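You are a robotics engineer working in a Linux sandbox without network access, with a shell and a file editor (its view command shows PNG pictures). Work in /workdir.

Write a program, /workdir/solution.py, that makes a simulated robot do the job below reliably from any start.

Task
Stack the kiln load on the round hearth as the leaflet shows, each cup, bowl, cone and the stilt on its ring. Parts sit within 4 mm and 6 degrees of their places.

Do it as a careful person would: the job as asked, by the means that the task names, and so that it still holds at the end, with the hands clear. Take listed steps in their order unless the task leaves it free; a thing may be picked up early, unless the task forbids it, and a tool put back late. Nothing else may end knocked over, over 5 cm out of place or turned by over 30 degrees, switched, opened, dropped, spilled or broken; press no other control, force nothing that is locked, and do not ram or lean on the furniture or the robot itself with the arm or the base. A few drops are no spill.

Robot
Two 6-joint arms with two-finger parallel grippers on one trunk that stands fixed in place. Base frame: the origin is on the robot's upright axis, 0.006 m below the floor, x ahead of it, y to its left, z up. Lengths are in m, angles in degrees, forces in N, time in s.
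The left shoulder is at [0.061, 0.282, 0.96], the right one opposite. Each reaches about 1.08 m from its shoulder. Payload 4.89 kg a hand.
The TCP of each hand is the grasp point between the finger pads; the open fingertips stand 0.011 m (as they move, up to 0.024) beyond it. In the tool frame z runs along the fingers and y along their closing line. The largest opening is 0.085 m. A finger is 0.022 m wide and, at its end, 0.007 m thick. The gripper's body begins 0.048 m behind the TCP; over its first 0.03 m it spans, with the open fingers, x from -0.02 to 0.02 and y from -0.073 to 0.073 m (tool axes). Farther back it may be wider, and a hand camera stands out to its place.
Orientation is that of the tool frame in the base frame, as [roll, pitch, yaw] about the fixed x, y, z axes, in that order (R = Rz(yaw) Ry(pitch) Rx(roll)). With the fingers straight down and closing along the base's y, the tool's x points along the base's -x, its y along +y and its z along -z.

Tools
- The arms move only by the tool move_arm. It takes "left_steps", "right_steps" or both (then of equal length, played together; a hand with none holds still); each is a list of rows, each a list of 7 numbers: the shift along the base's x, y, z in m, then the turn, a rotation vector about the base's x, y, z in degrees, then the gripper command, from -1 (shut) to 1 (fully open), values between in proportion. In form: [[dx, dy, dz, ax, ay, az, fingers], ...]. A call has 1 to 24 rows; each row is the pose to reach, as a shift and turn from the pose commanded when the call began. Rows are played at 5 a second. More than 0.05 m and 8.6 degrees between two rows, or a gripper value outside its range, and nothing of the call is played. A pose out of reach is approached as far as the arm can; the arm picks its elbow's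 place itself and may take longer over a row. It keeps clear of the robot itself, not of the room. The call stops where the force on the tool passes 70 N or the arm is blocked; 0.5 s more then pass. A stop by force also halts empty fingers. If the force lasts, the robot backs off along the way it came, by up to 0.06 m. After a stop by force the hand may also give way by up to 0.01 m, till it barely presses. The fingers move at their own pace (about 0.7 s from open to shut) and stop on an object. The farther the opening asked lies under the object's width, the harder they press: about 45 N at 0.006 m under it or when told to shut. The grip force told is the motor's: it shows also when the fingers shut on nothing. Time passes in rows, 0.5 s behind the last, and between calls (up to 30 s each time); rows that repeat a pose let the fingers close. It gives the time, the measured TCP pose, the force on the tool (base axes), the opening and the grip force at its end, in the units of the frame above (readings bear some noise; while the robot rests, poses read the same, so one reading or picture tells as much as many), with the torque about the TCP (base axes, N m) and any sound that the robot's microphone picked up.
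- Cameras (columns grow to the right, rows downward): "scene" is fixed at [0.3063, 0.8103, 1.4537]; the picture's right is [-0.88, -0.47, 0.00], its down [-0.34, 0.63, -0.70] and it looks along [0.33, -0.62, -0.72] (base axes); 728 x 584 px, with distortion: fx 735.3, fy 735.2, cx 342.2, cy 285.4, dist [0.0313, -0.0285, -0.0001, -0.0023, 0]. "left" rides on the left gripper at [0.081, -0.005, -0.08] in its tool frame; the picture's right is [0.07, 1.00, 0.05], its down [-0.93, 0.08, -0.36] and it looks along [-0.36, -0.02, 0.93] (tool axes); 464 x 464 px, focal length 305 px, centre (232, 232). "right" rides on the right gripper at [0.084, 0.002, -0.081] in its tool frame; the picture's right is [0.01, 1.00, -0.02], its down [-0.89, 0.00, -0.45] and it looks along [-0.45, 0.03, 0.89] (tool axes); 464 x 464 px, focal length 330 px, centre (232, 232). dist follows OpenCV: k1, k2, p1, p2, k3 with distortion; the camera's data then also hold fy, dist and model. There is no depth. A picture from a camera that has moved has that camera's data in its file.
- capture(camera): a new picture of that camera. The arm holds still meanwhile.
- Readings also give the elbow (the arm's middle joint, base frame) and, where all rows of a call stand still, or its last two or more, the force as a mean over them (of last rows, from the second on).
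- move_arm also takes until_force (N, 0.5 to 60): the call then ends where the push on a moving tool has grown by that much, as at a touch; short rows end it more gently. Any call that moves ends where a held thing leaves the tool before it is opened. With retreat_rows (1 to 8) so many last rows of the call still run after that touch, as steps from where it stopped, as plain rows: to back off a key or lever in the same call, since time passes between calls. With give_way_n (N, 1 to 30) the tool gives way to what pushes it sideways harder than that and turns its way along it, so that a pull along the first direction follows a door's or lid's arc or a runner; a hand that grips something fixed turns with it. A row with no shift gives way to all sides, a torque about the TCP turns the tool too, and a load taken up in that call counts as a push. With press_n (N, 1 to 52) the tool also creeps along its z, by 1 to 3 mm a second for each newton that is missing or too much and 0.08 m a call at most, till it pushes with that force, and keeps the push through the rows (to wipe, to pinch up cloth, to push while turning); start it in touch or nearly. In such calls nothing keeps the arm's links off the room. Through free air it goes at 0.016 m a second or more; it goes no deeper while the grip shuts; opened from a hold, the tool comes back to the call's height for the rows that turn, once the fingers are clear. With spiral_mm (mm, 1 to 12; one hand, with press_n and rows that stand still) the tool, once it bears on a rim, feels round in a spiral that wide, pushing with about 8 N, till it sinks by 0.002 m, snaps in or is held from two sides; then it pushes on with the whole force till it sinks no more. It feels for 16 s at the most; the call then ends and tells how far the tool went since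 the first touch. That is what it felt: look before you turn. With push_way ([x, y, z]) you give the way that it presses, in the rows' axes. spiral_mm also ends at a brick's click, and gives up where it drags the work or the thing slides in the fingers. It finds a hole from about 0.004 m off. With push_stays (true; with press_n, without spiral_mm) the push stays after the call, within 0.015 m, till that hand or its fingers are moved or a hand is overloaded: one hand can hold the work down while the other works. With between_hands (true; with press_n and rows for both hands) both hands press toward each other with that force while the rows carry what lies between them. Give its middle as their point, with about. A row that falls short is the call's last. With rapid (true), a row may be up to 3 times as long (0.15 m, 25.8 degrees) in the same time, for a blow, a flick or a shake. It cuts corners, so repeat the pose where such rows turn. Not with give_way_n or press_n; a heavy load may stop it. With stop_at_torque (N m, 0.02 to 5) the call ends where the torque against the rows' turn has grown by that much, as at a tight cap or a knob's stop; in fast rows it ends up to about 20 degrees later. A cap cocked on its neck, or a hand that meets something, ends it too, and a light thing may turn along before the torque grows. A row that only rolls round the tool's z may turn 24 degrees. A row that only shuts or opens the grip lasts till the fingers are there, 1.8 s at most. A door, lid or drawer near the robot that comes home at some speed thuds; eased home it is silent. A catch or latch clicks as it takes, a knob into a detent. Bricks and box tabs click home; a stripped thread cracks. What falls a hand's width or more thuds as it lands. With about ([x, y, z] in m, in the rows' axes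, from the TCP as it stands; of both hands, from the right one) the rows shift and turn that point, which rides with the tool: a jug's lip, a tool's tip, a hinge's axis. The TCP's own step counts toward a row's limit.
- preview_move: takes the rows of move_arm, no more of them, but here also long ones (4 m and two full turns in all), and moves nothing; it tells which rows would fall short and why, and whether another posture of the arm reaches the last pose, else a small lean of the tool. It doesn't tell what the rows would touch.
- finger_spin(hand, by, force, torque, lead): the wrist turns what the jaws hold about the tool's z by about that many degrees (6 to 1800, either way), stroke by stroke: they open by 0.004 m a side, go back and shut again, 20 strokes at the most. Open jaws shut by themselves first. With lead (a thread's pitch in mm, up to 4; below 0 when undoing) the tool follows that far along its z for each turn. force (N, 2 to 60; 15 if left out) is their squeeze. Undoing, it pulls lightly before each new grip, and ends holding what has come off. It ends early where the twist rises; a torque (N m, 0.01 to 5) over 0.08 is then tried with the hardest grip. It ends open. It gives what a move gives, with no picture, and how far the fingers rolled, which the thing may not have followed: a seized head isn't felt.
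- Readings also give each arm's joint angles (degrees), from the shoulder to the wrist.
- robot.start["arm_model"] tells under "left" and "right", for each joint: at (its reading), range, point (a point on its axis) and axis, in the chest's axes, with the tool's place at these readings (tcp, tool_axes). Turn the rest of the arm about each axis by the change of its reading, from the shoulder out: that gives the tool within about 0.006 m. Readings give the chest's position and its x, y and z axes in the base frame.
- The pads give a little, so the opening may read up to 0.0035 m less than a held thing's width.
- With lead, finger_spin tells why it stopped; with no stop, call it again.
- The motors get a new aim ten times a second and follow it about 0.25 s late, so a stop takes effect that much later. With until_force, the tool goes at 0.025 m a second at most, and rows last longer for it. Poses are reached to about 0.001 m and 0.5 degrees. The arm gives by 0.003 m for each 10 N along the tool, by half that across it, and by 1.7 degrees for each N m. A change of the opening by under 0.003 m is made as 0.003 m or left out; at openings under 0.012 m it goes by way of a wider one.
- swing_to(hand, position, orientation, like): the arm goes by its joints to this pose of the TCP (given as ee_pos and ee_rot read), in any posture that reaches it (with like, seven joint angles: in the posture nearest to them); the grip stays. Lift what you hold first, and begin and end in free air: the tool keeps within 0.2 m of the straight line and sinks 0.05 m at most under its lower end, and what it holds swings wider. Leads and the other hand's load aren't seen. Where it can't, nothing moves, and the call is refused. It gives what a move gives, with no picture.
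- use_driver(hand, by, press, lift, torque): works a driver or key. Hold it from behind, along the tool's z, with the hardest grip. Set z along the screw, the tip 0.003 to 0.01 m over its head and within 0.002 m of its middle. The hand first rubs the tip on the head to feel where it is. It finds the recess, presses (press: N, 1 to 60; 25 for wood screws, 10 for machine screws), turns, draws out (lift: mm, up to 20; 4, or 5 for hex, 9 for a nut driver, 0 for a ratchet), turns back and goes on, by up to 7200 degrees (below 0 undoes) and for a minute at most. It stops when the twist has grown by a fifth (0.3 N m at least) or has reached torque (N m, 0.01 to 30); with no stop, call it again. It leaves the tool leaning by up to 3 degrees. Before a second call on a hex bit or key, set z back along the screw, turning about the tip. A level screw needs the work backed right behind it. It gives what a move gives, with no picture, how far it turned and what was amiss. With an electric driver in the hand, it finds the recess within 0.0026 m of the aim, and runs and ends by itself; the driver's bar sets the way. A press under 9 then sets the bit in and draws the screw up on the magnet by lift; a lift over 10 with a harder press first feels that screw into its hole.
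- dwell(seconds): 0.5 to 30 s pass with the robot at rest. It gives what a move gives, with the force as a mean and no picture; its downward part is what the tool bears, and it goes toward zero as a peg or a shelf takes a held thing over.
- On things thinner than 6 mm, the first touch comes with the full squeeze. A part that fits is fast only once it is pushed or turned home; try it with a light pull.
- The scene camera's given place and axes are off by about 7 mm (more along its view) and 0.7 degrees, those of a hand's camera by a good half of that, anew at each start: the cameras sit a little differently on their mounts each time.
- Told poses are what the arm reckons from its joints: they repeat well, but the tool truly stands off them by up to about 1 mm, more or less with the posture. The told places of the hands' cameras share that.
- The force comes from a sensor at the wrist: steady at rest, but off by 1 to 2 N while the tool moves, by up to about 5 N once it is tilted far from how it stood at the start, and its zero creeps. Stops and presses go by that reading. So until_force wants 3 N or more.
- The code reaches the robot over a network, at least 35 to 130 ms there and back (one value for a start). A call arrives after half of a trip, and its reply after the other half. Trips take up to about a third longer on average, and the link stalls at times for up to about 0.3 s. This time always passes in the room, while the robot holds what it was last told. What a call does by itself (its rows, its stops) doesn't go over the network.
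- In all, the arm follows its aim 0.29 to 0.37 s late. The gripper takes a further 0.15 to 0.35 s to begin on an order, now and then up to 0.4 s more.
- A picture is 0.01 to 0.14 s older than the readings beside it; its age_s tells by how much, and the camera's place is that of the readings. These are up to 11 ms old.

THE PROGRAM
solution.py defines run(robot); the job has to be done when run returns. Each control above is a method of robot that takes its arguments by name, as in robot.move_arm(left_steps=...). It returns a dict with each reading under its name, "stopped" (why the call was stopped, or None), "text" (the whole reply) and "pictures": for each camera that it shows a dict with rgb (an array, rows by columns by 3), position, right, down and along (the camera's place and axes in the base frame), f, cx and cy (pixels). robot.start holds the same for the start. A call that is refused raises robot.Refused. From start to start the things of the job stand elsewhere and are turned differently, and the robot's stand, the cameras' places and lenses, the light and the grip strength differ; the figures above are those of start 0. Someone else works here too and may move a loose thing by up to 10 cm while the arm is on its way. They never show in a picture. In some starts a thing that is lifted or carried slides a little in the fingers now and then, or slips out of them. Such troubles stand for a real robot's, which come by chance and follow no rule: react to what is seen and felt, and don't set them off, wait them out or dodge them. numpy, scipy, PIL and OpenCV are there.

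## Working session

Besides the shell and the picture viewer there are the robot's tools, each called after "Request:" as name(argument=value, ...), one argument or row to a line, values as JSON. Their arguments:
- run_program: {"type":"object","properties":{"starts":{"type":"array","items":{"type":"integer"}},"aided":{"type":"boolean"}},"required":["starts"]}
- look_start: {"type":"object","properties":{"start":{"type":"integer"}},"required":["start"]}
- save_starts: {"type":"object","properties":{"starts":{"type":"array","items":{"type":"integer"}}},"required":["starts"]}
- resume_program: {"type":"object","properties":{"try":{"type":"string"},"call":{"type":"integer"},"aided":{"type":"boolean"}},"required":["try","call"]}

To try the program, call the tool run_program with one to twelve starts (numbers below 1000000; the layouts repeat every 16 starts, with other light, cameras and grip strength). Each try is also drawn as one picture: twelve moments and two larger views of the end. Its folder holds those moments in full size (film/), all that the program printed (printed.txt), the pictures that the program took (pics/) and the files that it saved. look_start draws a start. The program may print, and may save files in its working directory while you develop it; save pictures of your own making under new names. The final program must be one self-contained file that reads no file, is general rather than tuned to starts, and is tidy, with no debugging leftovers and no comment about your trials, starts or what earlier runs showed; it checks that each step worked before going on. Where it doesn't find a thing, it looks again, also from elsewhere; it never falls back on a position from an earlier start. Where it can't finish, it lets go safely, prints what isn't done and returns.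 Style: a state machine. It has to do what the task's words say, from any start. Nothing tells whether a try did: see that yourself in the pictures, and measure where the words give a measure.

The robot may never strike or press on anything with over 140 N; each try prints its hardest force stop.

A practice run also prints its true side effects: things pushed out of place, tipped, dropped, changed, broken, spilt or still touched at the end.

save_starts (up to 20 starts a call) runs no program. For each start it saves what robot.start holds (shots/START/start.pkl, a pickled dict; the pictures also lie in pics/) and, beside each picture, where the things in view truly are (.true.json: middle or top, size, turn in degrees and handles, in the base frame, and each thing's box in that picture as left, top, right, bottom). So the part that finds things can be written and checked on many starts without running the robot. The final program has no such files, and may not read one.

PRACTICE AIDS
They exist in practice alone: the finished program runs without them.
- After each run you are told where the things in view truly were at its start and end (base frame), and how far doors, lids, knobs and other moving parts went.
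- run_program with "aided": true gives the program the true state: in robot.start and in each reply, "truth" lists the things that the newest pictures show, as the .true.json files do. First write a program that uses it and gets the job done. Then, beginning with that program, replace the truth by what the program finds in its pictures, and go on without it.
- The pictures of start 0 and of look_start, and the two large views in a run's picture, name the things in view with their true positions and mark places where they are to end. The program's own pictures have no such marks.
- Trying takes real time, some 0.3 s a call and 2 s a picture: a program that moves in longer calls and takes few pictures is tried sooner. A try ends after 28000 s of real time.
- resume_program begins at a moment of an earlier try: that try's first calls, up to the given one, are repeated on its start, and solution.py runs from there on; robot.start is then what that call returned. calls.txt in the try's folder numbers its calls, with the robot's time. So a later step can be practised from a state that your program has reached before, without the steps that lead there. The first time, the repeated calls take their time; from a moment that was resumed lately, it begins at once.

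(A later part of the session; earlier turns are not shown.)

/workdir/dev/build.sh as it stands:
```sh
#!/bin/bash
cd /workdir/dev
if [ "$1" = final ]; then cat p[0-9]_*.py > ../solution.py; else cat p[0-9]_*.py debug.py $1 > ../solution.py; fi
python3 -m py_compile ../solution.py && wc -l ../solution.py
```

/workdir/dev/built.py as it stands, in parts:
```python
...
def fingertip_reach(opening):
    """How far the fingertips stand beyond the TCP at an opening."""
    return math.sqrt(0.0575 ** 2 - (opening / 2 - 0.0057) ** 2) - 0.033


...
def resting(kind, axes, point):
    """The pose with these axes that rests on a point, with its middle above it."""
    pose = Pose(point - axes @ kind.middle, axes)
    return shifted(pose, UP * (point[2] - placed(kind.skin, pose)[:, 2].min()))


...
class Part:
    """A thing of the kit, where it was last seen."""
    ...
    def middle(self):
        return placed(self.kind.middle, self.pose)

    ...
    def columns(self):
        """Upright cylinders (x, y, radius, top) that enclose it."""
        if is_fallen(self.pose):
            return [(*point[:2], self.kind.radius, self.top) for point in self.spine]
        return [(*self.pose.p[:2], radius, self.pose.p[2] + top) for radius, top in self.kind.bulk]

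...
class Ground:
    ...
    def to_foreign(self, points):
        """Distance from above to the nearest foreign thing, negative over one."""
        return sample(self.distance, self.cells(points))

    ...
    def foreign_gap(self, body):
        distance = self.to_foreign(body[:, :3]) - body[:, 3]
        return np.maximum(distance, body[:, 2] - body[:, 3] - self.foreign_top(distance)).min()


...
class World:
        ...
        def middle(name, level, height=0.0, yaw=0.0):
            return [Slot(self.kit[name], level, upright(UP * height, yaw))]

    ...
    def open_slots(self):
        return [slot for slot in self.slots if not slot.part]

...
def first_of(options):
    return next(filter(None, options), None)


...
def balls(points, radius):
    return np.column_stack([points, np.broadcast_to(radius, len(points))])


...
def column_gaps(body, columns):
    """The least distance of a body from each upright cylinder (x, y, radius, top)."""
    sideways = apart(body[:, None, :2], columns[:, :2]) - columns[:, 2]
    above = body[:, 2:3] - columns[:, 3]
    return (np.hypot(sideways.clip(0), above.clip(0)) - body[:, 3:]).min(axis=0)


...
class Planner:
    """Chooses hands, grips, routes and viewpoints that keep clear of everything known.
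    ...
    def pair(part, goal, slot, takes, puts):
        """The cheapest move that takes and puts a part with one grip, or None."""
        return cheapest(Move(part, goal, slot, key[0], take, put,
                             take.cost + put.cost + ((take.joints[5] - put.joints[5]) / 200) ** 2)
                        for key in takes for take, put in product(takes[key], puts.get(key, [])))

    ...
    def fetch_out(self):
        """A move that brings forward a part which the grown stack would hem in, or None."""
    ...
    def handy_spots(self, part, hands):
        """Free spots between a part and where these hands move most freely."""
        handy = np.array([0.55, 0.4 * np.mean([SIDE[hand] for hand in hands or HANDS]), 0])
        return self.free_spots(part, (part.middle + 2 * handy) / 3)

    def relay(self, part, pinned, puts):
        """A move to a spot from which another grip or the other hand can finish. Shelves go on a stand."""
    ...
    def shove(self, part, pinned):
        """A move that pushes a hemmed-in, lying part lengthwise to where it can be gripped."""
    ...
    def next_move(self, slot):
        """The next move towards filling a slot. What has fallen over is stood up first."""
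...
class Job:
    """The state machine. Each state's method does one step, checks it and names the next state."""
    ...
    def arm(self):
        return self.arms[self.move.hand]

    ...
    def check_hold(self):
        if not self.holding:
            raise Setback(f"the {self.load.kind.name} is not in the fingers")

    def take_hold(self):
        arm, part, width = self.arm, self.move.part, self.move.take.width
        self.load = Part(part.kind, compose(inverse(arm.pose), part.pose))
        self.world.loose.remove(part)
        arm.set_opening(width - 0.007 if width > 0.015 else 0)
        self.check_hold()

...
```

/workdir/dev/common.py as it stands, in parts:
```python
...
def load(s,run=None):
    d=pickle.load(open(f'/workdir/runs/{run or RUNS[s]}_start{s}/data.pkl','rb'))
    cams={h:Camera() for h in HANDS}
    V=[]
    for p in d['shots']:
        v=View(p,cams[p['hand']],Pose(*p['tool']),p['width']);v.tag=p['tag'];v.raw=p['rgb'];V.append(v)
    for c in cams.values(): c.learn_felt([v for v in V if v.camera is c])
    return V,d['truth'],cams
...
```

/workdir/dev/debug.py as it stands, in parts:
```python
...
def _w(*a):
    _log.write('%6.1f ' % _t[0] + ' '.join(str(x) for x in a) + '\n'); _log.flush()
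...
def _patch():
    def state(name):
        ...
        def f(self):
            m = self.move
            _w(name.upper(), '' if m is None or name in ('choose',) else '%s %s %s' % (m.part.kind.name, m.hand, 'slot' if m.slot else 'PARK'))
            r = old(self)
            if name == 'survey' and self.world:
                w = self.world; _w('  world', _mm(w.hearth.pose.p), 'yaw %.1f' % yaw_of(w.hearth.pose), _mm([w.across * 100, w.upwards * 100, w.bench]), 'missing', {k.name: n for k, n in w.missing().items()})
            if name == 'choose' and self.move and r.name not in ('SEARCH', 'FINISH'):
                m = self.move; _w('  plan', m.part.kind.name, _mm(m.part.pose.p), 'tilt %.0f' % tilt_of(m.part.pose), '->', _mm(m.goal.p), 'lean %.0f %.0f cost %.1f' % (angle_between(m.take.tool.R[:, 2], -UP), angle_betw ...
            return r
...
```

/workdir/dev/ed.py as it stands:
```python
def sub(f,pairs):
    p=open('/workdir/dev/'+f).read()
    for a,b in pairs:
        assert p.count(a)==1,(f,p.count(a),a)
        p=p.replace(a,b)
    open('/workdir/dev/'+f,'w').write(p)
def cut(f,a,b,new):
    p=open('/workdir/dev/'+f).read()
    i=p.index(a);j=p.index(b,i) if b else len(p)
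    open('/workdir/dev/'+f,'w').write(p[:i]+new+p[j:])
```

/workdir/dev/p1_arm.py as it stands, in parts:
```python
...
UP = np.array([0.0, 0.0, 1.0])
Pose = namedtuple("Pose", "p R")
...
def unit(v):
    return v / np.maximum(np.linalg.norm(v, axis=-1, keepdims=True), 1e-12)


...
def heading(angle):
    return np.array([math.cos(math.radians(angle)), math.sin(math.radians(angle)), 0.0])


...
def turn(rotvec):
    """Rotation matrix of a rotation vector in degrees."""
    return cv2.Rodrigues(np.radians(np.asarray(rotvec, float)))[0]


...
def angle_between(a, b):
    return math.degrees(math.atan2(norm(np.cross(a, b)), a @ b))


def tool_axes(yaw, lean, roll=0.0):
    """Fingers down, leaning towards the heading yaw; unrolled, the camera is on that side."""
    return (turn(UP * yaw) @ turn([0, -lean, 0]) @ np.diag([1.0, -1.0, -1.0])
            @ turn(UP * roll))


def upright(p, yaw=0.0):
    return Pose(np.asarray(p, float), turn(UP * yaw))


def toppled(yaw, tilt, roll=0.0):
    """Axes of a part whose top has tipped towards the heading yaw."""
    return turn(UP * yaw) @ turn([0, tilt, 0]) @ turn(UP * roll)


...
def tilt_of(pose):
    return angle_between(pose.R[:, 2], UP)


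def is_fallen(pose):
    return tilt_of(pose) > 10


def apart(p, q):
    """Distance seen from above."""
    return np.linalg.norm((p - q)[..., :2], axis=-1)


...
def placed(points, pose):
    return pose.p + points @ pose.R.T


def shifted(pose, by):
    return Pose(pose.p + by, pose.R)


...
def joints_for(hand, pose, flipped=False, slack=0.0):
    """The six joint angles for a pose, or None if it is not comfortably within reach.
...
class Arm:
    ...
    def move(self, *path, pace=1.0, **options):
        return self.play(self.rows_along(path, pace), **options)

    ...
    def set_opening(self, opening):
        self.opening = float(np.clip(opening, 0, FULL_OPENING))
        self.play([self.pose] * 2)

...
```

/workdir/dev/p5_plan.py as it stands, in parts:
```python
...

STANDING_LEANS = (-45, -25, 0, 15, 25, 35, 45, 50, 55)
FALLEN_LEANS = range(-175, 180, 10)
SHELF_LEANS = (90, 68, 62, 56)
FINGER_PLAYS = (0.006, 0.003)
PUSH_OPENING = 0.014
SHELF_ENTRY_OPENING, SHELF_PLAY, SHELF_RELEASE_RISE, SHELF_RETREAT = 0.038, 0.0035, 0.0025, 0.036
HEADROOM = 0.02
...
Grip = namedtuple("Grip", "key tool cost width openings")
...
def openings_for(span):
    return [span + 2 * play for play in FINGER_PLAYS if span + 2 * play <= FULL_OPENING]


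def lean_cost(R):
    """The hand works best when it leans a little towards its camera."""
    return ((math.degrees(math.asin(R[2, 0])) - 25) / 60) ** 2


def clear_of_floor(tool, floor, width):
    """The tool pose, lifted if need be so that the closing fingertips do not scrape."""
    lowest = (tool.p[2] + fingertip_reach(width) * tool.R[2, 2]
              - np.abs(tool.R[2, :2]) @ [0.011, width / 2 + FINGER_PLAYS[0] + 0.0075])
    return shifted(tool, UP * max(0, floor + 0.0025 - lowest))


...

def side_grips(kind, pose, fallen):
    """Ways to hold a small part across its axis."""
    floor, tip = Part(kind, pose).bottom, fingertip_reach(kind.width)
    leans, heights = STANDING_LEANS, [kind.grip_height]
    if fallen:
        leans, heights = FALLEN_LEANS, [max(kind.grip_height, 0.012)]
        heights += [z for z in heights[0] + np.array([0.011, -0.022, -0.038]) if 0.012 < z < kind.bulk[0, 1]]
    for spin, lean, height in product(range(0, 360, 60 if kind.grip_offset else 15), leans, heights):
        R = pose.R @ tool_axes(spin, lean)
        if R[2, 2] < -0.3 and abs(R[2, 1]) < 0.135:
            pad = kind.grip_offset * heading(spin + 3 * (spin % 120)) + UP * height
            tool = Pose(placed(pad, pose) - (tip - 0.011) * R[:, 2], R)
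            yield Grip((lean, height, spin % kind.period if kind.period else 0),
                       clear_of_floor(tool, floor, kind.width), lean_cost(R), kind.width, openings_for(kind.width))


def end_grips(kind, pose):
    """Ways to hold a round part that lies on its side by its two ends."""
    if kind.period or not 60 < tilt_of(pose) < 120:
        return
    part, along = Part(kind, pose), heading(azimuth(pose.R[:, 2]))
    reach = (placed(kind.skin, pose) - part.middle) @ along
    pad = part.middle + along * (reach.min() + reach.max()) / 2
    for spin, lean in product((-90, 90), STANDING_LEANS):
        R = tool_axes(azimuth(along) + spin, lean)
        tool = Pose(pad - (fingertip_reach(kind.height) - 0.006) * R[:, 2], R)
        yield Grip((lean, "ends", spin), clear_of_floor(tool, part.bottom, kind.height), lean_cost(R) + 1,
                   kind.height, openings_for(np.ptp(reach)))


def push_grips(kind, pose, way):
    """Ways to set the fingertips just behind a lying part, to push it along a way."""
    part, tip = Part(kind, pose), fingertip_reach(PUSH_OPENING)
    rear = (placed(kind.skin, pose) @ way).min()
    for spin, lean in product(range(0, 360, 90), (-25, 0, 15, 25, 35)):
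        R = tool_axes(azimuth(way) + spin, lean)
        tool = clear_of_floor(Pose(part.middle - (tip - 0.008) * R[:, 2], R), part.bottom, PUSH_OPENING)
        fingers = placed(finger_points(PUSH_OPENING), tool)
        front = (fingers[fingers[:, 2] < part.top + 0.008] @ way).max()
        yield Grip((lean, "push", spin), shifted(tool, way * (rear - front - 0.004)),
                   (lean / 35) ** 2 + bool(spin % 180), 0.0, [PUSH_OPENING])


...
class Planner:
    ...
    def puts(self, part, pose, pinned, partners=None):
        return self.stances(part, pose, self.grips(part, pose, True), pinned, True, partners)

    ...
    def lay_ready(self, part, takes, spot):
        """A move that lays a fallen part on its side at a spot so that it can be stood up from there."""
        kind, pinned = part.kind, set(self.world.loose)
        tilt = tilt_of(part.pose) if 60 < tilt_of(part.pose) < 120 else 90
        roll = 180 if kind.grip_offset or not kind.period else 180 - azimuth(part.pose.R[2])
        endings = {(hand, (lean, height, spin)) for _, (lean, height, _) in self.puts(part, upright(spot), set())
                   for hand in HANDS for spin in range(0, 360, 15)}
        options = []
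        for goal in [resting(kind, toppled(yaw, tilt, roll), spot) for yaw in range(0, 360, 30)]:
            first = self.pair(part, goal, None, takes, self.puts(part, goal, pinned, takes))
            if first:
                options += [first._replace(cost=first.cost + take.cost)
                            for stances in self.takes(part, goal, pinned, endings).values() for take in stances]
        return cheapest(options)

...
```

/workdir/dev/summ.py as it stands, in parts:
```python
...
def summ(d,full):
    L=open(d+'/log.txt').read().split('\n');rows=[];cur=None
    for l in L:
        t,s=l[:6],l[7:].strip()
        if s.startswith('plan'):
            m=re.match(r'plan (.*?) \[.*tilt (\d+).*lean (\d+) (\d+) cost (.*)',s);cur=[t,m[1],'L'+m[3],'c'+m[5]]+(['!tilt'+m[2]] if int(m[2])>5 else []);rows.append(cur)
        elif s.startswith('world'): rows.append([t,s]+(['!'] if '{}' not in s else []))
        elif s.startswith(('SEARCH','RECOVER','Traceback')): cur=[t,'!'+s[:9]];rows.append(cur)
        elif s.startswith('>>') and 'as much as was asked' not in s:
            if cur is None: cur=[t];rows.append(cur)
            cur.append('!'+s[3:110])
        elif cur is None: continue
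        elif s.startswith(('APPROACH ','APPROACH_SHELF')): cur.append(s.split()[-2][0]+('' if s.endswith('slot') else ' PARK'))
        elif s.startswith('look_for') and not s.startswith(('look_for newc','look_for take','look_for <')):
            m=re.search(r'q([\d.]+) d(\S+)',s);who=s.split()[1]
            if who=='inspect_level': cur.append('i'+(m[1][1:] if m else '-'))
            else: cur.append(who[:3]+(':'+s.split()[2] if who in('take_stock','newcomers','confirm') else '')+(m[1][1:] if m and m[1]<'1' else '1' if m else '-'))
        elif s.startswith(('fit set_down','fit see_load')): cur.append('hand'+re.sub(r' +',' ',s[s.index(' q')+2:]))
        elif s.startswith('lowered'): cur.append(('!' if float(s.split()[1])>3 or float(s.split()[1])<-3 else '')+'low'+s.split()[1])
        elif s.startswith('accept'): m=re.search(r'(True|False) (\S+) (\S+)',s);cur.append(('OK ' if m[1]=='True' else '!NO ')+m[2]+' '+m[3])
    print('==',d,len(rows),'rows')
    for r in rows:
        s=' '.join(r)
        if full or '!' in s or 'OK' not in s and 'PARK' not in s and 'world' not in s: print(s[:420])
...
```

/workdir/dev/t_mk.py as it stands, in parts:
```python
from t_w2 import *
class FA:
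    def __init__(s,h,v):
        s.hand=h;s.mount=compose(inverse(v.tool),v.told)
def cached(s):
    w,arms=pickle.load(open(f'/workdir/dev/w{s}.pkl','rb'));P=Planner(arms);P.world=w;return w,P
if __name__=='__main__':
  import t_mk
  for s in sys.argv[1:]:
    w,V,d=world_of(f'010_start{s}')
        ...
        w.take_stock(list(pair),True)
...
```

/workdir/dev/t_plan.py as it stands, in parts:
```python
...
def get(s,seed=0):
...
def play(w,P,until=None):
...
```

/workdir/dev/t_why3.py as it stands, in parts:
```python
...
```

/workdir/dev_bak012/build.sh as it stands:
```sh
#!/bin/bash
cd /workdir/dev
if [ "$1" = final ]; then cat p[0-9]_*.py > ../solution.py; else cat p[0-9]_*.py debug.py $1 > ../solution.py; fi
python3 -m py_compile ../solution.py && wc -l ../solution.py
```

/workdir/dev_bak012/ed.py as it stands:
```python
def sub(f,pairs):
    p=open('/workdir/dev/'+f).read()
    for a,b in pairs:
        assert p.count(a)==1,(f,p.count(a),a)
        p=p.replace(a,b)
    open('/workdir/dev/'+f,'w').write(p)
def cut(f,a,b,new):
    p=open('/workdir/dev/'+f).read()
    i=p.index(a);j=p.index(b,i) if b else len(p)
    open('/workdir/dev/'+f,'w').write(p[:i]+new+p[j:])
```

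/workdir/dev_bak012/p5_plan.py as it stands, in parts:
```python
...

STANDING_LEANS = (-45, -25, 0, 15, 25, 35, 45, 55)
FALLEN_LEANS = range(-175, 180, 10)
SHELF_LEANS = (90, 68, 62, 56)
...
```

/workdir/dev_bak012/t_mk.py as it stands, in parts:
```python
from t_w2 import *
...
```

```bash
cd /workdir/dev; export OMP_NUM_THREADS=1; cat > /tmp/e2.py <<'E'
import sys;sys.path.insert(0,'/workdir/dev')
from ed import *
cut('p5_plan.py','def side_grips','def end_grips','''def side_grips(kind, pose, fallen):
    """Ways to hold a small part across its axis. At the end of its reach, a hand takes a small bite."""
    floor, tip = Part(kind, pose).bottom, fingertip_reach(kind.width)
    if fallen:
        heights = max(kind.grip_height, 0.012) + np.array([0, 0.011, -0.022, -0.038])
        heights = [heights[0], *(z for z in heights[1:] if 0.012 < z < kind.bulk[0, 1])]
        holds = product(FALLEN_LEANS, heights, [BITE])
    else:
        holds = [*product(STANDING_LEANS, [kind.grip_height], [BITE]),
                 *product((45, 50, 55), [kind.grip_height], [SMALL_BITE])]
    for spin, (lean, height, bite) in product(range(0, 360, 60 if kind.grip_offset else 15), holds):
        R = pose.R @ tool_axes(spin, lean)
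        if R[2, 2] < -0.3 and abs(R[2, 1]) < 0.135:
            pad = kind.grip_offset * heading(spin + 3 * (spin % 120)) + UP * height
            tool = clear_of_floor(Pose(placed(pad, pose) - (tip - bite) * R[:, 2], R), floor, kind.width)
            yield Grip(((lean, height, bite), spin % kind.period if kind.period else 0), tool,
                       lean_cost(R) + 2 * (bite < BITE), kind.width, openings_for(kind.width))


''')
sub('p5_plan.py',[
("35, 45, 50, 55)\n","35, 45, 55)\n"),
("PUSH_OPENING = 0.014\n","BITE, SMALL_BITE, PUSH_OPENING = 0.011, 0.004, 0.014\n"),
('Grip((lean, "ends", spin)','Grip((("ends", lean), spin)'),
('Grip((lean, "push", spin)','Grip((lean, spin)'),
('''        endings = {(hand, (lean, height, spin)) for _, (lean, height, _) in self.puts(part, upright(spot), set())
''','''        endings = {(hand, (hold, spin)) for _, (hold, _) in self.puts(part, upright(spot), set())
'''),
])
E
python3 /tmp/e2.py; python3 t_why3.py | cut -c1-170; python3 t_why2.py | grep -v "^      "
```

```text
0 [0.06 0.42 0.96] [1.0456 0.0302 0.7212] 3 3
   (50, np.float64(0.016807547440158267), 0.004) 0 [  18.   94.   12.  154.  103. -168.] low 8 [('hearth', 5)] for 41 False True
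   (55, np.float64(0.016807547440158267), 0.004) 0 [  18.   94.   14.  162.  105. -170.] low 7 [('hearth', 1), ('shelf', -13), ('bowl', 3)] for 41 False True
   (-45, np.float64(0.016807547440158267), 0.011) 150 [ 11.  90.  16. 150.  77. -14.] low 3 [('hearth', 5), ('shelf', -30)] for 21 False True
   (-45, np.float64(0.016807547440158267), 0.011) 165 [ 14.  91.  15. 151.  89.  -1.] low 3 [('hearth', 3), ('shelf', -22)] for 26 False True
   (55, np.float64(0.016807547440158267), 0.011) -45 [  7.  95.  12. 156.  60. 156.] low 4 [('hearth', 4), ('shelf', -16), ('cup', -5)] for 8 False True
   (45, np.float64(0.016807547440158267), 0.004) -45 [  8.  92.  11. 142.  65. 152.] low 8 [] for 18 False True
   (50, np.float64(0.016807547440158267), 0.004) -45 [  8.  91.  17. 151.  62. 154.] low 8 [('shelf', -1)] for 17 False True
   (55, np.float64(0.016807547440158267), 0.004) -45 [  7.  92.  18. 159.  60. 156.] low 7 [('shelf', -13), ('cup', -6)] for 10 False True
   (45, np.float64(0.016807547440158267), 0.011) -30 [ 11.  90.  16. 150.  77. 166.] low 4 [('hearth', 5)] for 21 False True
   (55, np.float64(0.016807547440158267), 0.011) -30 [ 11.  91.  22. 166.  74. 169.] low 4 [('hearth', 0), ('shelf', -16), ('cup', 1)] for 21 False True
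   (45, np.float64(0.016807547440158267), 0.004) -30 [ 11.  88.  21. 152.  77. 166.] low 8 [] for 24 False True
   (50, np.float64(0.016807547440158267), 0.004) -30 [ 11.  88.  25. 161.  75. 167.] low 8 [('hearth', 5), ('shelf', -1)] for 24 False True
   (55, np.float64(0.016807547440158267), 0.004) -30 [ 10.  88.  26. 168.  74. 168.] low 7 [('hearth', 1), ('shelf', -13), ('cup', -1)] for 25 False True
1 [0.043  0.4286 0.973 ] [1.0456 0.0302 0.7212] 0 0
2 [0.0523 0.4144 0.9726] [1.0456 0.0302 0.7212] 1 1
   (55, np.float64(0.016807547440158267), 0.011) -32 [ 10.  95.  15. 162.  71. 166.] low 4 [('hearth', 0), ('shelf', -16), ('cup', -3)] for 20 False True
   (45, np.float64(0.016807547440158267), 0.004) -32 [ 10.  92.  13. 148.  74. 164.] low 8 [] for 23 False True
   (50, np.float64(0.016807547440158267), 0.004) -32 [ 10.  91.  18. 157.  73. 165.] low 8 [('hearth', 5), ('shelf', -1)] for 24 False True
   (55, np.float64(0.016807547440158267), 0.004) -32 [  9.  92.  20. 165.  71. 166.] low 7 [('hearth', 1), ('shelf', -13), ('cup', -5)] for 24 False True
4 [0.0482 0.4569 0.9497] [1.0456 0.0302 0.7212] 0 0
   (55, np.float64(0.016807547440158267), 0.004) 32 [ 11.  95.  10. 159.  73. 168.] low 7 [('hearth', 3), ('shelf', -6), ('tall prop', -22)] for 25 False True
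012_start10 cup [ 0.7859 -0.0381  0.6622] -63.450183932691615 14 14 [[0.74, -0.01], [0.74, -0.08], [0.79, 0.18], [0.86, 0.1], [0.84, 0.15], [0.81, 0.23], [0.89, -0.17], [0.86, 0.26], [1.02, 0.05], [1.0, -0.14], [0.84, 0.32], [0.74, -0.4], [1.03, -0.08], [0.89, 0.31]]Traceback (most recent call last):
  File "/workdir/dev/t_why2.py", line 35, in <module>
    print(n,p.kind.name,p.middle,azimuth(p.pose.R[:,2]),len(T),len(sp),np.round(sp,2)[:,:2].tolist() if sp else '');why(P,p,p.pose)
                                                                                                                    ~~~^^^^^^^^^^^^
  File "/workdir/dev/t_why2.py", line 27, in why
    for k in sorted(out):
             ~~~~~~^^^^^
TypeError: '<' not supported between instances of 'str' and 'int'
```

```bash
cd /workdir/dev; export OMP_NUM_THREADS=1; cat > t_roll.py <<'E'
from t_plan import *
def desc(m): return '%s%s:%s t%d/%.1f'%('PUSH-' if not m.take.width else '' if m.slot else 'END-' if m.take.width!=m.part.kind.width else 'PARK-',m.part.kind.name[:4],m.hand[0],round(tilt_of(m.goal)),m.cost)
def scene(seed):
    r=np.random.default_rng(seed);s=seed%16;w,P=get(s);n=r.choice([0,1,2,3,4,5,6,8,9,10,11,12,13,14,16,17])
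    play(w,P,lambda w:18-len(w.open_slots)>=n)
    while not w.uncovered:
        m=P.fetch_out()
        if not m: break
        m.part.pose=m.goal
    m=P.next_move(w.open_slots[0]);p=m.part;k=p.kind
    def free(pose):
        q=Part(k,pose);b=balls(placed(k.skin,pose),0)
        cols=[c for o in w.stacked+w.loose if o is not p and not (o.kind.name=='shelf' and o.bottom>q.top) for c in o.columns()]+w.stands
        return column_gaps(b,np.array(cols)).min()>0.0003 and w.ground.foreign_gap(b)>0 and apart(w.ground.parking_room,q.middle).min()<0.06
    for _ in range(200):
        yaw=r.uniform(0,360);tilt=r.choice(k.tilts,p=unit(np.array([.2 if t==180 else 1 for t in k.tilts]))**2)
        pose=resting(k,toppled(yaw,tilt,r.choice([60,180,300])),p.pose.p+r.uniform(0,.05)*heading(r.uniform(0,360)))
        if free(pose): break
    else: return None
    for _ in range(int(r.uniform(0,100)) if tilt<180 and not k.period else 0):
        nx=shifted(pose,0.001*heading(yaw+90))
        if not free(nx): break
        pose=nx
    p.pose=pose;return w,P,p,n
if __name__=='__main__':
  for seed in eval(sys.argv[1]):
    sc=scene(seed)
    if not sc: continue
    w,P,p,n=sc;out=[];t0=time.time();head='%d L%d step%d %s t%d'%(seed,seed%16,n,p.kind.name,round(tilt_of(p.pose)))
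    under=min([apart(p.middle,o.middle)-o.kind.radius for o in w.loose if o.kind.name=='shelf'],default=1)
    for i in range(30):
        if not is_fallen(p.pose): break
        m=P.next_move(w.open_slots[0])
        if m is None: out.append('FAIL hearth %.0f shelf %.0f foreign %.0f at %s'%(1e3*(apart(p.middle,w.hearth.middle)-w.hearth.kind.radius),1e3*under,1e3*w.ground.to_foreign(p.middle[None])[0],p.middle[:2].round(2)));break
        out.append(desc(m) if not m.slot else '.');m.part.pose=m.goal
        if m.slot: w.loose.remove(m.part);m.slot.part=m.part
    else: out=out[:8]+['FAIL LOOP']
    print(head,'%.0fs'%(time.time()-t0),' '.join(out),flush=True)
E
timeout 570 python3 t_roll.py "range(0,60)" > /tmp/r1 2>&1 & timeout 570 python3 t_roll.py "range(60,120)" > /tmp/r2 2>&1; wait; cat /tmp/r1 /tmp/r2 | wc -l;  cat /tmp/r1 /tmp/r2 | grep -v "^[^/]*/[^/]*$"
```

```text
45
5 L5 step11 bowl t86 4s PARK-shor:r t0/0.9 PARK-bowl:r t0/1.6
6 L6 step8 cone t94 6s PARK-bowl:r t0/0.0 PARK-cone:r t0/1.3
7 L7 step17 pot t108 108s PARK-pot:l t108/0.4 PARK-pot:l t108/0.4 PARK-pot:l t108/0.4 PARK-pot:l t108/0.4 PARK-pot:l t108/0.4 PARK-pot:l t108/0.4 PARK-pot:l t108/0.4 PARK-pot:l t108/0.4 FAIL LOOP
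9 L9 step6 tall prop t90 26s PARK-shor:r t0/0.5 PARK-bowl:r t0/1.6 PARK-tall:r t0/1.1
12 L12 step10 bowl t72 7s END-bowl:r t72/7.8 PARK-bowl:r t0/0.8
13 L13 step16 stilt t90 2s PARK-stil:l t90/0.2 PARK-stil:r t0/1.1
14 L14 step2 cup t89 17s PARK-bowl:l t0/0.1 PARK-cup:r t0/1.1
60 L12 step2 cup t89 6s PARK-cup:r t0/0.1 PARK-cup:r t0/1.4
63 L15 step8 cone t94 10s PARK-stil:r t0/1.1 PARK-cone:r t94/0.3 PARK-cone:l t0/1.6
65 L1 step2 cup t89 14s PARK-tall:l t0/1.5 PARK-cup:l t0/1.1
66 L2 step17 pot t90 5s END-pot:r t90/3.9 PARK-pot:r t0/1.1
67 L3 step13 short prop t90 9s PARK-shor:l t90/0.1 PARK-shor:l t0/1.1
68 L4 step8 cone t108 6s PARK-cone:r t108/0.6 PARK-cone:l t0/1.7
69 L5 step0 cone t108 10s PARK-cup:r t0/0.3 PARK-cone:l t108/1.4 PARK-cone:l t0/2.6
70 L6 step11 bowl t72 7s END-bowl:r t72/3.3 PARK-bowl:l t0/0.7
71 L7 step17 pot t108 5s PARK-pot:l t108/0.4 PARK-pot:l t0/1.8
73 L9 step14 short prop t90 18s PARK-stil:r t0/2.4 PARK-shor:r t0/1.1
76 L12 step10 bowl t86 4s END-bowl:l t86/3.1 PARK-bowl:l t0/1.1
77 L13 step0 cone t94 6s PARK-cup:l t0/0.0 PARK-cone:l t0/3.4
80 L0 step16 stilt t90 2s PARK-stil:r t90/0.1 PARK-stil:r t0/1.3
81 L1 step0 cone t108 10s . . . . . . . . FAIL hearth 52 shelf 136 foreign 72 at [0.99 0.17]
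82 L2 step12 short prop t90 11s PARK-shor:r t90/0.1 PARK-shor:r t0/1.6
```

```bash
cd /workdir/dev; export OMP_NUM_THREADS=1; cat > x_drop.py <<'E'


# ---- development: exercise the recovery code (own drops, forced pushes and shelf relays)
def _exercise():
    grasp, stand_up, fill = Job.grasp, Planner.stand_up, Planner.fill
    st = dict(n=0, plan=None, shoved=set(), relay=0)
    def grasp2(self):
        if st['plan'] is None:
            r = np.random.default_rng(int(abs(self.robot.start['left_ee_pos'][0]) * 1e4 + abs(self.world.bench) * 1e6))
            st['plan'] = set(r.choice([0, 1, 2, 3, 4, 5, 6, 8, 9, 10, 11, 12, 13, 14, 16, 17], 3, replace=False).tolist())
        n = 18 - len(self.world.open_slots)
        if n in st['plan'] and self.move.slot:
            st['plan'].remove(n); st['shoved'].discard(1)
            self.take_hold(); arm = self.arm
            up = shifted(arm.pose, UP * 0.07); arm.move(up, pace=0.5)
            for a in (35, -35):
                tilted = Pose(up.p, up.R @ turn([0, a, 0]))
                if joints_for(arm.hand, tilted) is not None and angle_between(tilted.R[:, 2], -UP) < 45:
                    arm.move(tilted, pace=0.5); break
            arm.set_opening(0.085); _w('   >> OWN DROP', self.load.kind.name)
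            self.check_hold()
        return grasp(self)
    def stand_up2(self, part, pinned):
        if 1 not in st['shoved']:
            st['shoved'].add(1)
            m = self.shove(part, set(self.world.loose))
            if part.kind.name in ('cup', 'bowl', 'pot') and len(self.world.open_slots) % 2:
                fixed = set(self.world.loose)
                takes = {k: v for k, v in self.takes(part, part.pose, fixed).items() if k[1][0][0] == 'ends'}
                goals = [resting(part.kind, part.pose.R, s) for s in self.handy_spots(part, set())]
                m = first_of(self.pair(part, g, None, takes, self.puts(part, g, fixed, takes)) for g in goals) or m
            if m: return m
        return stand_up(self, part, pinned)
    def fill2(self, slot, pinned):
        m = fill(self, slot, pinned)
        if m and m.slot and isinstance(slot.kind, Disc) and not st['relay'] and not m.take.blockers:
            st['relay'] = 1
            return self.relay(m.part, set(self.world.loose), self.puts(m.part, m.goal, pinned)) or m
        return m
    Job.grasp, Planner.stand_up, Planner.fill = grasp2, stand_up2, fill2
    grasp2.__code__ = grasp2.__code__.replace(co_name='grasp')
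_exercise()
E
python3 - <<'E'
import sys;sys.path.insert(0,'/workdir/dev')
from ed import *
sub('debug.py',[("'slot' if m.slot else 'PARK'))","'slot' if m.slot else 'PUSH' if not m.take.width else 'PARK' if m.take.width == m.part.kind.width else 'ENDS'))")])
sub('summ.py',[("('' if s.endswith('slot') else ' PARK')","('' if s.endswith('slot') else ' '+s.split()[-1]+('!' if 'shelf' in s else ''))")])
E
./build.sh x_drop.py; nohup python3 t_roll.py "range(23,60)" > /tmp/r1 2>&1 & 
cd /workdir/dev; OMP_NUM_THREADS=1 nohup python3 t_roll.py "range(83,140)" > /tmp/r2 2>&1 &
```

```text
2356 ../solution.py
```

Request:
run_program(
  starts=[20,21,22,23,26,34],
  aided=true,
)

```text
start 20: the program ran to its end; ended at 887 s after 319 calls; force stops 0; side effects: none; picture: runs/013_start20/film.png
truly, at the start (base frame, m): witness cone middle [0.706, -0.445, 0.823], turned -36.0 degrees; raw-glazed cup middle [0.619, -0.461, 0.83], turned -24.0 degrees; tall kiln prop middle [0.986, 0.219, 0.847], turned 82.0 degrees; raw-glazed cup middle [0.676, 0.039, 0.83], turned -74.0 degrees; tall kiln prop middle [0.707, -0.265, 0.847], turned 30.0 degrees; raw-glazed cup middle [0.697, -0.622, 0.83], turned 41.0 degrees; tall kiln prop middle [0.735, 0.093, 0.847], turned -110.0 degrees; kiln shelf middle [0.944, 0.029, 0.843], turned -134.0 degrees; witness cone middle [0.653, -0.092, 0.823], turned 180.0 degrees; raw-glazed bowl middle [0.602, -0.349, 0.818], turned -18.0 degrees; short kiln prop middle [0.572, -0.621, 0.839], turned -112.0 degrees; raw-glazed bowl middle [0.709, -0.148, 0.818], turned 167.0 degrees; short kiln prop middle [0.69, 0.219, 0.839], turned 159.0 degrees; raw-glazed bowl middle [0.756, 0.199, 0.818], turned 130.0 degrees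; short kiln prop middle [0.588, -0.549, 0.839], turned 32.0 degrees; kiln shelf middle [0.842, -0.545, 0.843], turned -81.0 degrees
truly, at the end (base frame, m): witness cone middle [0.762, -0.476, 0.812], turned 102.0 degrees; raw-glazed cup middle [0.907, -0.248, 0.861], turned -11.0 degrees; tall kiln prop middle [0.819, -0.154, 0.878], turned 34.0 degrees; tall kiln prop middle [0.939, -0.189, 0.878], turned 28.0 degrees; raw-glazed cup middle [0.814, -0.22, 0.861], turned -7.0 degrees; tall kiln prop middle [0.848, -0.276, 0.878], turned -141.0 degrees; kiln shelf middle [0.868, -0.206, 0.909], turned -76.0 degrees; raw-glazed bowl middle [0.602, -0.349, 0.818], turned -18.0 degrees; short kiln prop middle [0.572, -0.621, 0.839], turned -112.0 degrees; raw-glazed bowl middle [0.709, -0.148, 0.818], turned 167.0 degrees; short kiln prop middle [0.69, 0.219, 0.839], turned 159.0 degrees; raw-glazed bowl middle [0.756, 0.199, 0.818], turned 130.0 degrees; short kiln prop middle [0.588, -0.549, 0.839], turned 32.0 degrees; kiln shelf middle [0.842, -0.545, 0.843], turned -81.0 degrees; kiln stilt middle [0.624, -0.282, 0.809], turned -128.0 degrees; raw-glazed pot middle [0.647, -0.195, 0.823], turned -8.0 degrees
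GRASP: the cone is not in the fingers
GRASP: the cup is not in the fingers
GRASP: the tall prop is not in the fingers
Not done: 1 x cone over the lower shelf, 3 x bowl over the lower shelf, 3 x short prop over the lower shelf, 1 x shelf over the lower shelf, 1 x stilt over the upper shelf, 1 x pot over the upper shelf
calls 319 pics 81 real 881 s

start 21: the program ran to its end; ended at 1582 s after 588 calls; force stops 0; side effects: none; picture: runs/013_start21/film.png
truly, at the start (base frame, m): witness cone middle [0.672, 0.245, 0.712], turned 49.0 degrees; raw-glazed cup middle [0.675, 0.331, 0.718], turned -53.0 degrees; tall kiln prop middle [0.632, 0.368, 0.733], turned -135.0 degrees; raw-glazed cup middle [0.739, 0.247, 0.718], turned 22.0 degrees; tall kiln prop middle [0.773, 0.157, 0.733], turned 2.0 degrees; raw-glazed cup middle [0.764, -0.077, 0.718], turned -122.0 degrees; tall kiln prop middle [0.735, 0.373, 0.733], turned 106.0 degrees; kiln shelf middle [0.87, 0.397, 0.73], turned -99.0 degrees; witness cone middle [0.822, -0.115, 0.712], turned -160.0 degrees; raw-glazed bowl middle [0.779, 0.001, 0.707], turned 18.0 degrees; short kiln prop middle [0.874, -0.194, 0.726], turned 81.0 degrees; raw-glazed bowl middle [0.711, 0.47, 0.707], turned 127.0 degrees; short kiln prop middle [0.829, -0.226, 0.726], turned -163.0 degrees; raw-glazed bowl middle [0.766, -0.199, 0.707], turned 107.0 degrees; short kiln prop middle [0.837, -0.036, 0.726], turned 105.0 degrees; kiln shelf middle [1.012, -0.052, 0.73], turned -52.0 degrees
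truly, at the end (base frame, m): raw-glazed cup middle [0.876, 0.196, 0.746], turned -69.0 degrees; tall kiln prop middle [0.997, 0.16, 0.761], turned -151.0 degrees; raw-glazed cup middle [0.944, 0.126, 0.746], turned -124.0 degrees; tall kiln prop middle [0.878, 0.131, 0.761], turned 90.0 degrees; kiln shelf middle [0.93, 0.18, 0.789], turned -106.0 degrees; raw-glazed bowl middle [0.876, 0.196, 0.81], turned 31.0 degrees; short kiln prop middle [0.878, 0.131, 0.829], turned 95.0 degrees; short kiln prop middle [0.913, 0.25, 0.829], turned -156.0 degrees; raw-glazed bowl middle [0.943, 0.126, 0.81], turned 105.0 degrees; short kiln prop middle [0.998, 0.159, 0.829], turned 140.0 degrees; kiln shelf middle [0.929, 0.18, 0.851], turned 14.0 degrees; kiln stilt middle [0.934, 0.179, 0.863], turned -106.0 degrees; raw-glazed pot middle [0.93, 0.181, 0.89], turned 93.0 degrees; mould foot middle [0.576, 0.71, 0.704], turned -40.0 degrees; mould collar middle [0.663, 0.583, 0.7], turned -108.0 degrees
GRASP: the cup is not in the fingers
GRASP: the cone is not in the fingers
GRASP: the short prop is not in the fingers
GRASP: stopped in row 5 (left hand): the held thing left the tool
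GRASP: stopped in row 6 (left hand): the held thing left the tool
GRASP: stopped in row 6 (left hand): the held thing left the tool
The kiln load is stacked.
calls 588 pics 144 real 1386 s

start 22: the program ran to its end; ended at 1321 s after 384 calls; force stops 0; side effects: kiln tall1 broken; kiln tall1 was dropped, not set down; picture: runs/013_start22/film.png
truly, at the start (base frame, m): witness cone middle [0.536, -0.421, 0.74], turned -176.0 degrees; raw-glazed cup middle [0.659, 0.059, 0.745], turned 180.0 degrees; tall kiln prop middle [0.598, -0.199, 0.76], turned 32.0 degrees; raw-glazed cup middle [0.74, 0.074, 0.745], turned -136.0 degrees; tall kiln prop middle [0.633, -0.033, 0.76], turned 114.0 degrees; raw-glazed cup middle [0.622, -0.295, 0.745], turned -15.0 degrees; tall kiln prop middle [0.741, 0.143, 0.76], turned 1.0 degrees; kiln shelf middle [0.909, 0.073, 0.758], turned -119.0 degrees; witness cone middle [0.61, -0.515, 0.74], turned -129.0 degrees; raw-glazed bowl middle [0.961, -0.154, 0.736], turned -74.0 degrees; short kiln prop middle [0.796, 0.307, 0.753], turned -111.0 degrees; raw-glazed bowl middle [0.589, -0.459, 0.736], turned 62.0 degrees; short kiln prop middle [0.645, -0.36, 0.753], turned -132.0 degrees; raw-glazed bowl middle [0.662, -0.192, 0.736], turned 160.0 degrees; short kiln prop middle [0.775, 0.238, 0.753], turned -83.0 degrees; kiln shelf middle [0.773, -0.405, 0.758], turned -72.0 degrees
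truly, at the end (base frame, m): witness cone middle [0.808, -0.13, 0.766], turned -95.0 degrees; raw-glazed cup middle [0.83, -0.178, 0.771], turned 159.0 degrees; tall kiln prop middle [0.769, -0.184, 0.785], turned -19.0 degrees; raw-glazed cup middle [0.838, -0.089, 0.771], turned -142.0 degrees; tall kiln prop middle [-3.727, 13.602, -60.002], turned 116.0 degrees; raw-glazed cup middle [0.757, -0.125, 0.771], turned -6.0 degrees; tall kiln prop middle [0.874, -0.137, 0.785], turned -19.0 degrees; kiln shelf middle [0.909, 0.073, 0.758], turned -119.0 degrees; witness cone middle [0.701, 0.018, 0.74], turned -92.0 degrees; raw-glazed bowl middle [0.7, -0.271, 0.736], turned -149.0 degrees; short kiln prop middle [0.796, 0.307, 0.753], turned -111.0 degrees; raw-glazed bowl middle [0.589, -0.459, 0.736], turned 62.0 degrees; short kiln prop middle [0.645, -0.36, 0.753], turned -132.0 degrees; raw-glazed bowl middle [0.662, -0.192, 0.736], turned 160.0 degrees; short kiln prop middle [0.775, 0.238, 0.753], turned -83.0 degrees; kiln shelf middle [0.773, -0.405, 0.758], turned -72.0 degrees
GRASP: the tall prop is not in the fingers
Not done: 1 x tall prop over the hearth, 1 x shelf over the hearth, 1 x cone over the lower shelf, 3 x bowl over the lower shelf, 3 x short prop over the lower shelf, 1 x shelf over the lower shelf, 1 x stilt over the upper shelf, 1 x pot over the upper shelf
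calls 384 pics 131 real 1853 s

start 23: the program ran to its end; ended at 1153 s after 324 calls; force stops 0; side effects: none; picture: runs/013_start23/film.png
truly, at the start (base frame, m): witness cone middle [0.721, -0.024, 0.741], turned 108.0 degrees; raw-glazed cup middle [0.603, 0.215, 0.746], turned -98.0 degrees; tall kiln prop middle [0.611, 0.464, 0.761], turned 85.0 degrees; raw-glazed cup middle [0.551, 0.437, 0.746], turned 77.0 degrees; tall kiln prop middle [0.709, 0.103, 0.761], turned -85.0 degrees; raw-glazed cup middle [0.704, 0.182, 0.746], turned -149.0 degrees; tall kiln prop middle [0.649, 0.439, 0.761], turned 81.0 degrees; kiln shelf middle [0.835, 0.369, 0.759], turned -90.0 degrees; witness cone middle [0.654, -0.119, 0.741], turned -109.0 degrees; raw-glazed bowl middle [0.744, -0.251, 0.736], turned 124.0 degrees; short kiln prop middle [0.816, -0.282, 0.754], turned 178.0 degrees; raw-glazed bowl middle [0.704, -0.12, 0.736], turned -160.0 degrees; short kiln prop middle [0.681, -0.215, 0.754], turned -59.0 degrees; raw-glazed bowl middle [0.605, 0.349, 0.736], turned 135.0 degrees; short kiln prop middle [0.766, -0.306, 0.754], turned 30.0 degrees; kiln shelf middle [0.908, -0.127, 0.759], turned -69.0 degrees
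truly, at the end (base frame, m): witness cone middle [0.721, -0.024, 0.741], turned 108.0 degrees; raw-glazed cup middle [0.872, 0.147, 0.773], turned -105.0 degrees; tall kiln prop middle [0.938, 0.054, 0.787], turned 15.0 degrees; raw-glazed cup middle [0.951, 0.111, 0.773], turned 54.0 degrees; raw-glazed cup middle [0.88, 0.061, 0.773], turned -159.0 degrees; tall kiln prop middle [0.929, 0.164, 0.787], turned 41.0 degrees; kiln shelf middle [0.835, 0.369, 0.759], turned -90.0 degrees; witness cone middle [0.902, 0.105, 0.767], turned -24.0 degrees; raw-glazed bowl middle [0.744, -0.251, 0.736], turned 124.0 degrees; short kiln prop middle [0.816, -0.282, 0.754], turned 178.0 degrees; raw-glazed bowl middle [0.704, -0.12, 0.736], turned -160.0 degrees; short kiln prop middle [0.681, -0.215, 0.754], turned -59.0 degrees; raw-glazed bowl middle [0.605, 0.349, 0.736], turned 135.0 degrees; short kiln prop middle [0.766, -0.306, 0.754], turned 30.0 degrees; kiln shelf middle [0.908, -0.127, 0.759], turned -69.0 degrees; kiln stilt middle [0.733, 0.34, 0.728], turned -27.0 degrees
GRASP: the cup is not in the fingers
GRASP: the tall prop is not in the fingers
Not done: 1 x tall prop over the hearth, 1 x shelf over the hearth, 1 x cone over the lower shelf, 3 x bowl over the lower shelf, 3 x short prop over the lower shelf, 1 x shelf over the lower shelf, 1 x stilt over the upper shelf, 1 x pot over the upper shelf
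calls 324 pics 118 real 1663 s

start 26: the program ran to its end; ended at 1390 s after 483 calls; force stops 0; side effects: none; picture: runs/013_start26/film.png
truly, at the start (base frame, m): witness cone middle [0.755, -0.146, 0.664], turned 43.0 degrees; raw-glazed cup middle [0.754, -0.044, 0.67], turned -133.0 degrees; tall kiln prop middle [0.829, -0.207, 0.685], turned 103.0 degrees; raw-glazed cup middle [0.768, 0.197, 0.67], turned 140.0 degrees; tall kiln prop middle [0.914, 0.409, 0.685], turned 146.0 degrees; raw-glazed cup middle [0.735, -0.322, 0.67], turned 146.0 degrees; tall kiln prop middle [0.924, -0.417, 0.685], turned -58.0 degrees; kiln shelf middle [0.972, 0.188, 0.682], turned -98.0 degrees; witness cone middle [0.768, 0.019, 0.664], turned -63.0 degrees; raw-glazed bowl middle [0.71, 0.226, 0.66], turned 172.0 degrees; short kiln prop middle [0.739, 0.306, 0.678], turned -31.0 degrees; raw-glazed bowl middle [0.803, -0.289, 0.66], turned 180.0 degrees; short kiln prop middle [0.783, 0.287, 0.678], turned -87.0 degrees; raw-glazed bowl middle [0.845, -0.388, 0.66], turned -171.0 degrees; short kiln prop middle [0.8, -0.358, 0.678], turned -99.0 degrees; kiln shelf middle [0.964, -0.279, 0.682], turned -52.0 degrees
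truly, at the end (base frame, m): witness cone middle [0.902, -0.033, 0.764], turned -33.0 degrees; tall kiln prop middle [0.928, -0.088, 0.712], turned 114.0 degrees; raw-glazed cup middle [0.879, 0.009, 0.697], turned 121.0 degrees; tall kiln prop middle [0.934, 0.017, 0.712], turned 113.0 degrees; tall kiln prop middle [0.84, -0.029, 0.712], turned -54.0 degrees; kiln shelf middle [0.901, -0.034, 0.739], turned -154.0 degrees; raw-glazed bowl middle [0.881, 0.008, 0.759], turned -168.0 degrees; short kiln prop middle [0.739, 0.306, 0.678], turned -31.0 degrees; raw-glazed bowl middle [0.948, -0.037, 0.759], turned -139.0 degrees; short kiln prop middle [0.783, 0.287, 0.678], turned -87.0 degrees; raw-glazed bowl middle [0.848, -0.518, 0.017], turned -141.0 degrees; short kiln prop middle [0.8, -0.358, 0.678], turned -99.0 degrees; kiln shelf middle [0.964, -0.279, 0.682], turned -52.0 degrees; kiln stilt middle [0.723, -0.212, 0.652], turned -82.0 degrees; raw-glazed pot middle [0.842, 0.195, 0.664], turned -129.0 degrees
GRASP: the cone is not in the fingers
GRASP: stopped in row 5 (right hand): the held thing left the tool
GRASP: the bowl is not in the fingers
GRASP: the bowl is not in the fingers
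GRASP: the bowl is not in the fingers
GRASP: the bowl is not in the fingers
GRASP: the bowl is not in the fingers
Not done: 1 x bowl over the lower shelf, 3 x short prop over the lower shelf, 1 x shelf over the lower shelf, 1 x stilt over the upper shelf, 1 x pot over the upper shelf
calls 483 pics 129 real 1426 s

start 34: the program ran to its end; ended at 1608 s after 608 calls; force stops 0; side effects: none; picture: runs/013_start34/film.png
truly, at the start (base frame, m): witness cone middle [0.668, -0.237, 0.741], turned -164.0 degrees; raw-glazed cup middle [0.708, 0.242, 0.747], turned 161.0 degrees; tall kiln prop middle [0.758, -0.226, 0.761], turned -168.0 degrees; raw-glazed cup middle [0.797, 0.335, 0.747], turned 176.0 degrees; tall kiln prop middle [0.667, -0.135, 0.761], turned -163.0 degrees; raw-glazed cup middle [0.722, -0.033, 0.747], turned 7.0 degrees; tall kiln prop middle [0.743, -0.386, 0.761], turned 163.0 degrees; kiln shelf middle [0.91, 0.148, 0.759], turned -124.0 degrees; witness cone middle [0.768, 0.284, 0.741], turned 131.0 degrees; raw-glazed bowl middle [0.749, 0.091, 0.737], turned 26.0 degrees; short kiln prop middle [0.675, -0.062, 0.755], turned -26.0 degrees; raw-glazed bowl middle [0.739, -0.16, 0.737], turned -146.0 degrees; short kiln prop middle [0.73, -0.282, 0.755], turned 49.0 degrees; raw-glazed bowl middle [0.663, -0.353, 0.737], turned -73.0 degrees; short kiln prop middle [0.688, 0.086, 0.755], turned -94.0 degrees; kiln shelf middle [0.933, -0.27, 0.759], turned -81.0 degrees
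truly, at the end (base frame, m): tall kiln prop middle [0.867, -0.094, 0.787], turned -152.0 degrees; raw-glazed cup middle [0.922, -0.113, 0.772], turned 23.0 degrees; tall kiln prop middle [0.976, -0.094, 0.787], turned 178.0 degrees; kiln shelf middle [0.922, -0.063, 0.813], turned -120.0 degrees; short kiln prop middle [0.977, -0.094, 0.85], turned 131.0 degrees; short kiln prop middle [0.868, -0.094, 0.85], turned 65.0 degrees; raw-glazed bowl middle [0.923, -0.112, 0.832], turned -58.0 degrees; short kiln prop middle [0.922, 0.0, 0.85], turned -94.0 degrees; kiln shelf middle [0.923, -0.063, 0.87], turned -119.0 degrees; kiln stilt middle [0.92, -0.065, 0.882], turned 121.0 degrees; raw-glazed pot middle [0.923, -0.062, 0.907], turned -23.0 degrees; clamp bar middle [0.734, 0.723, 0.729], turned -95.0 degrees
GRASP: the cup is not in the fingers
GRASP: the cone is not in the fingers
GRASP: the short prop is not in the fingers
The kiln load is stacked.
calls 608 pics 145 real 1488 s
```

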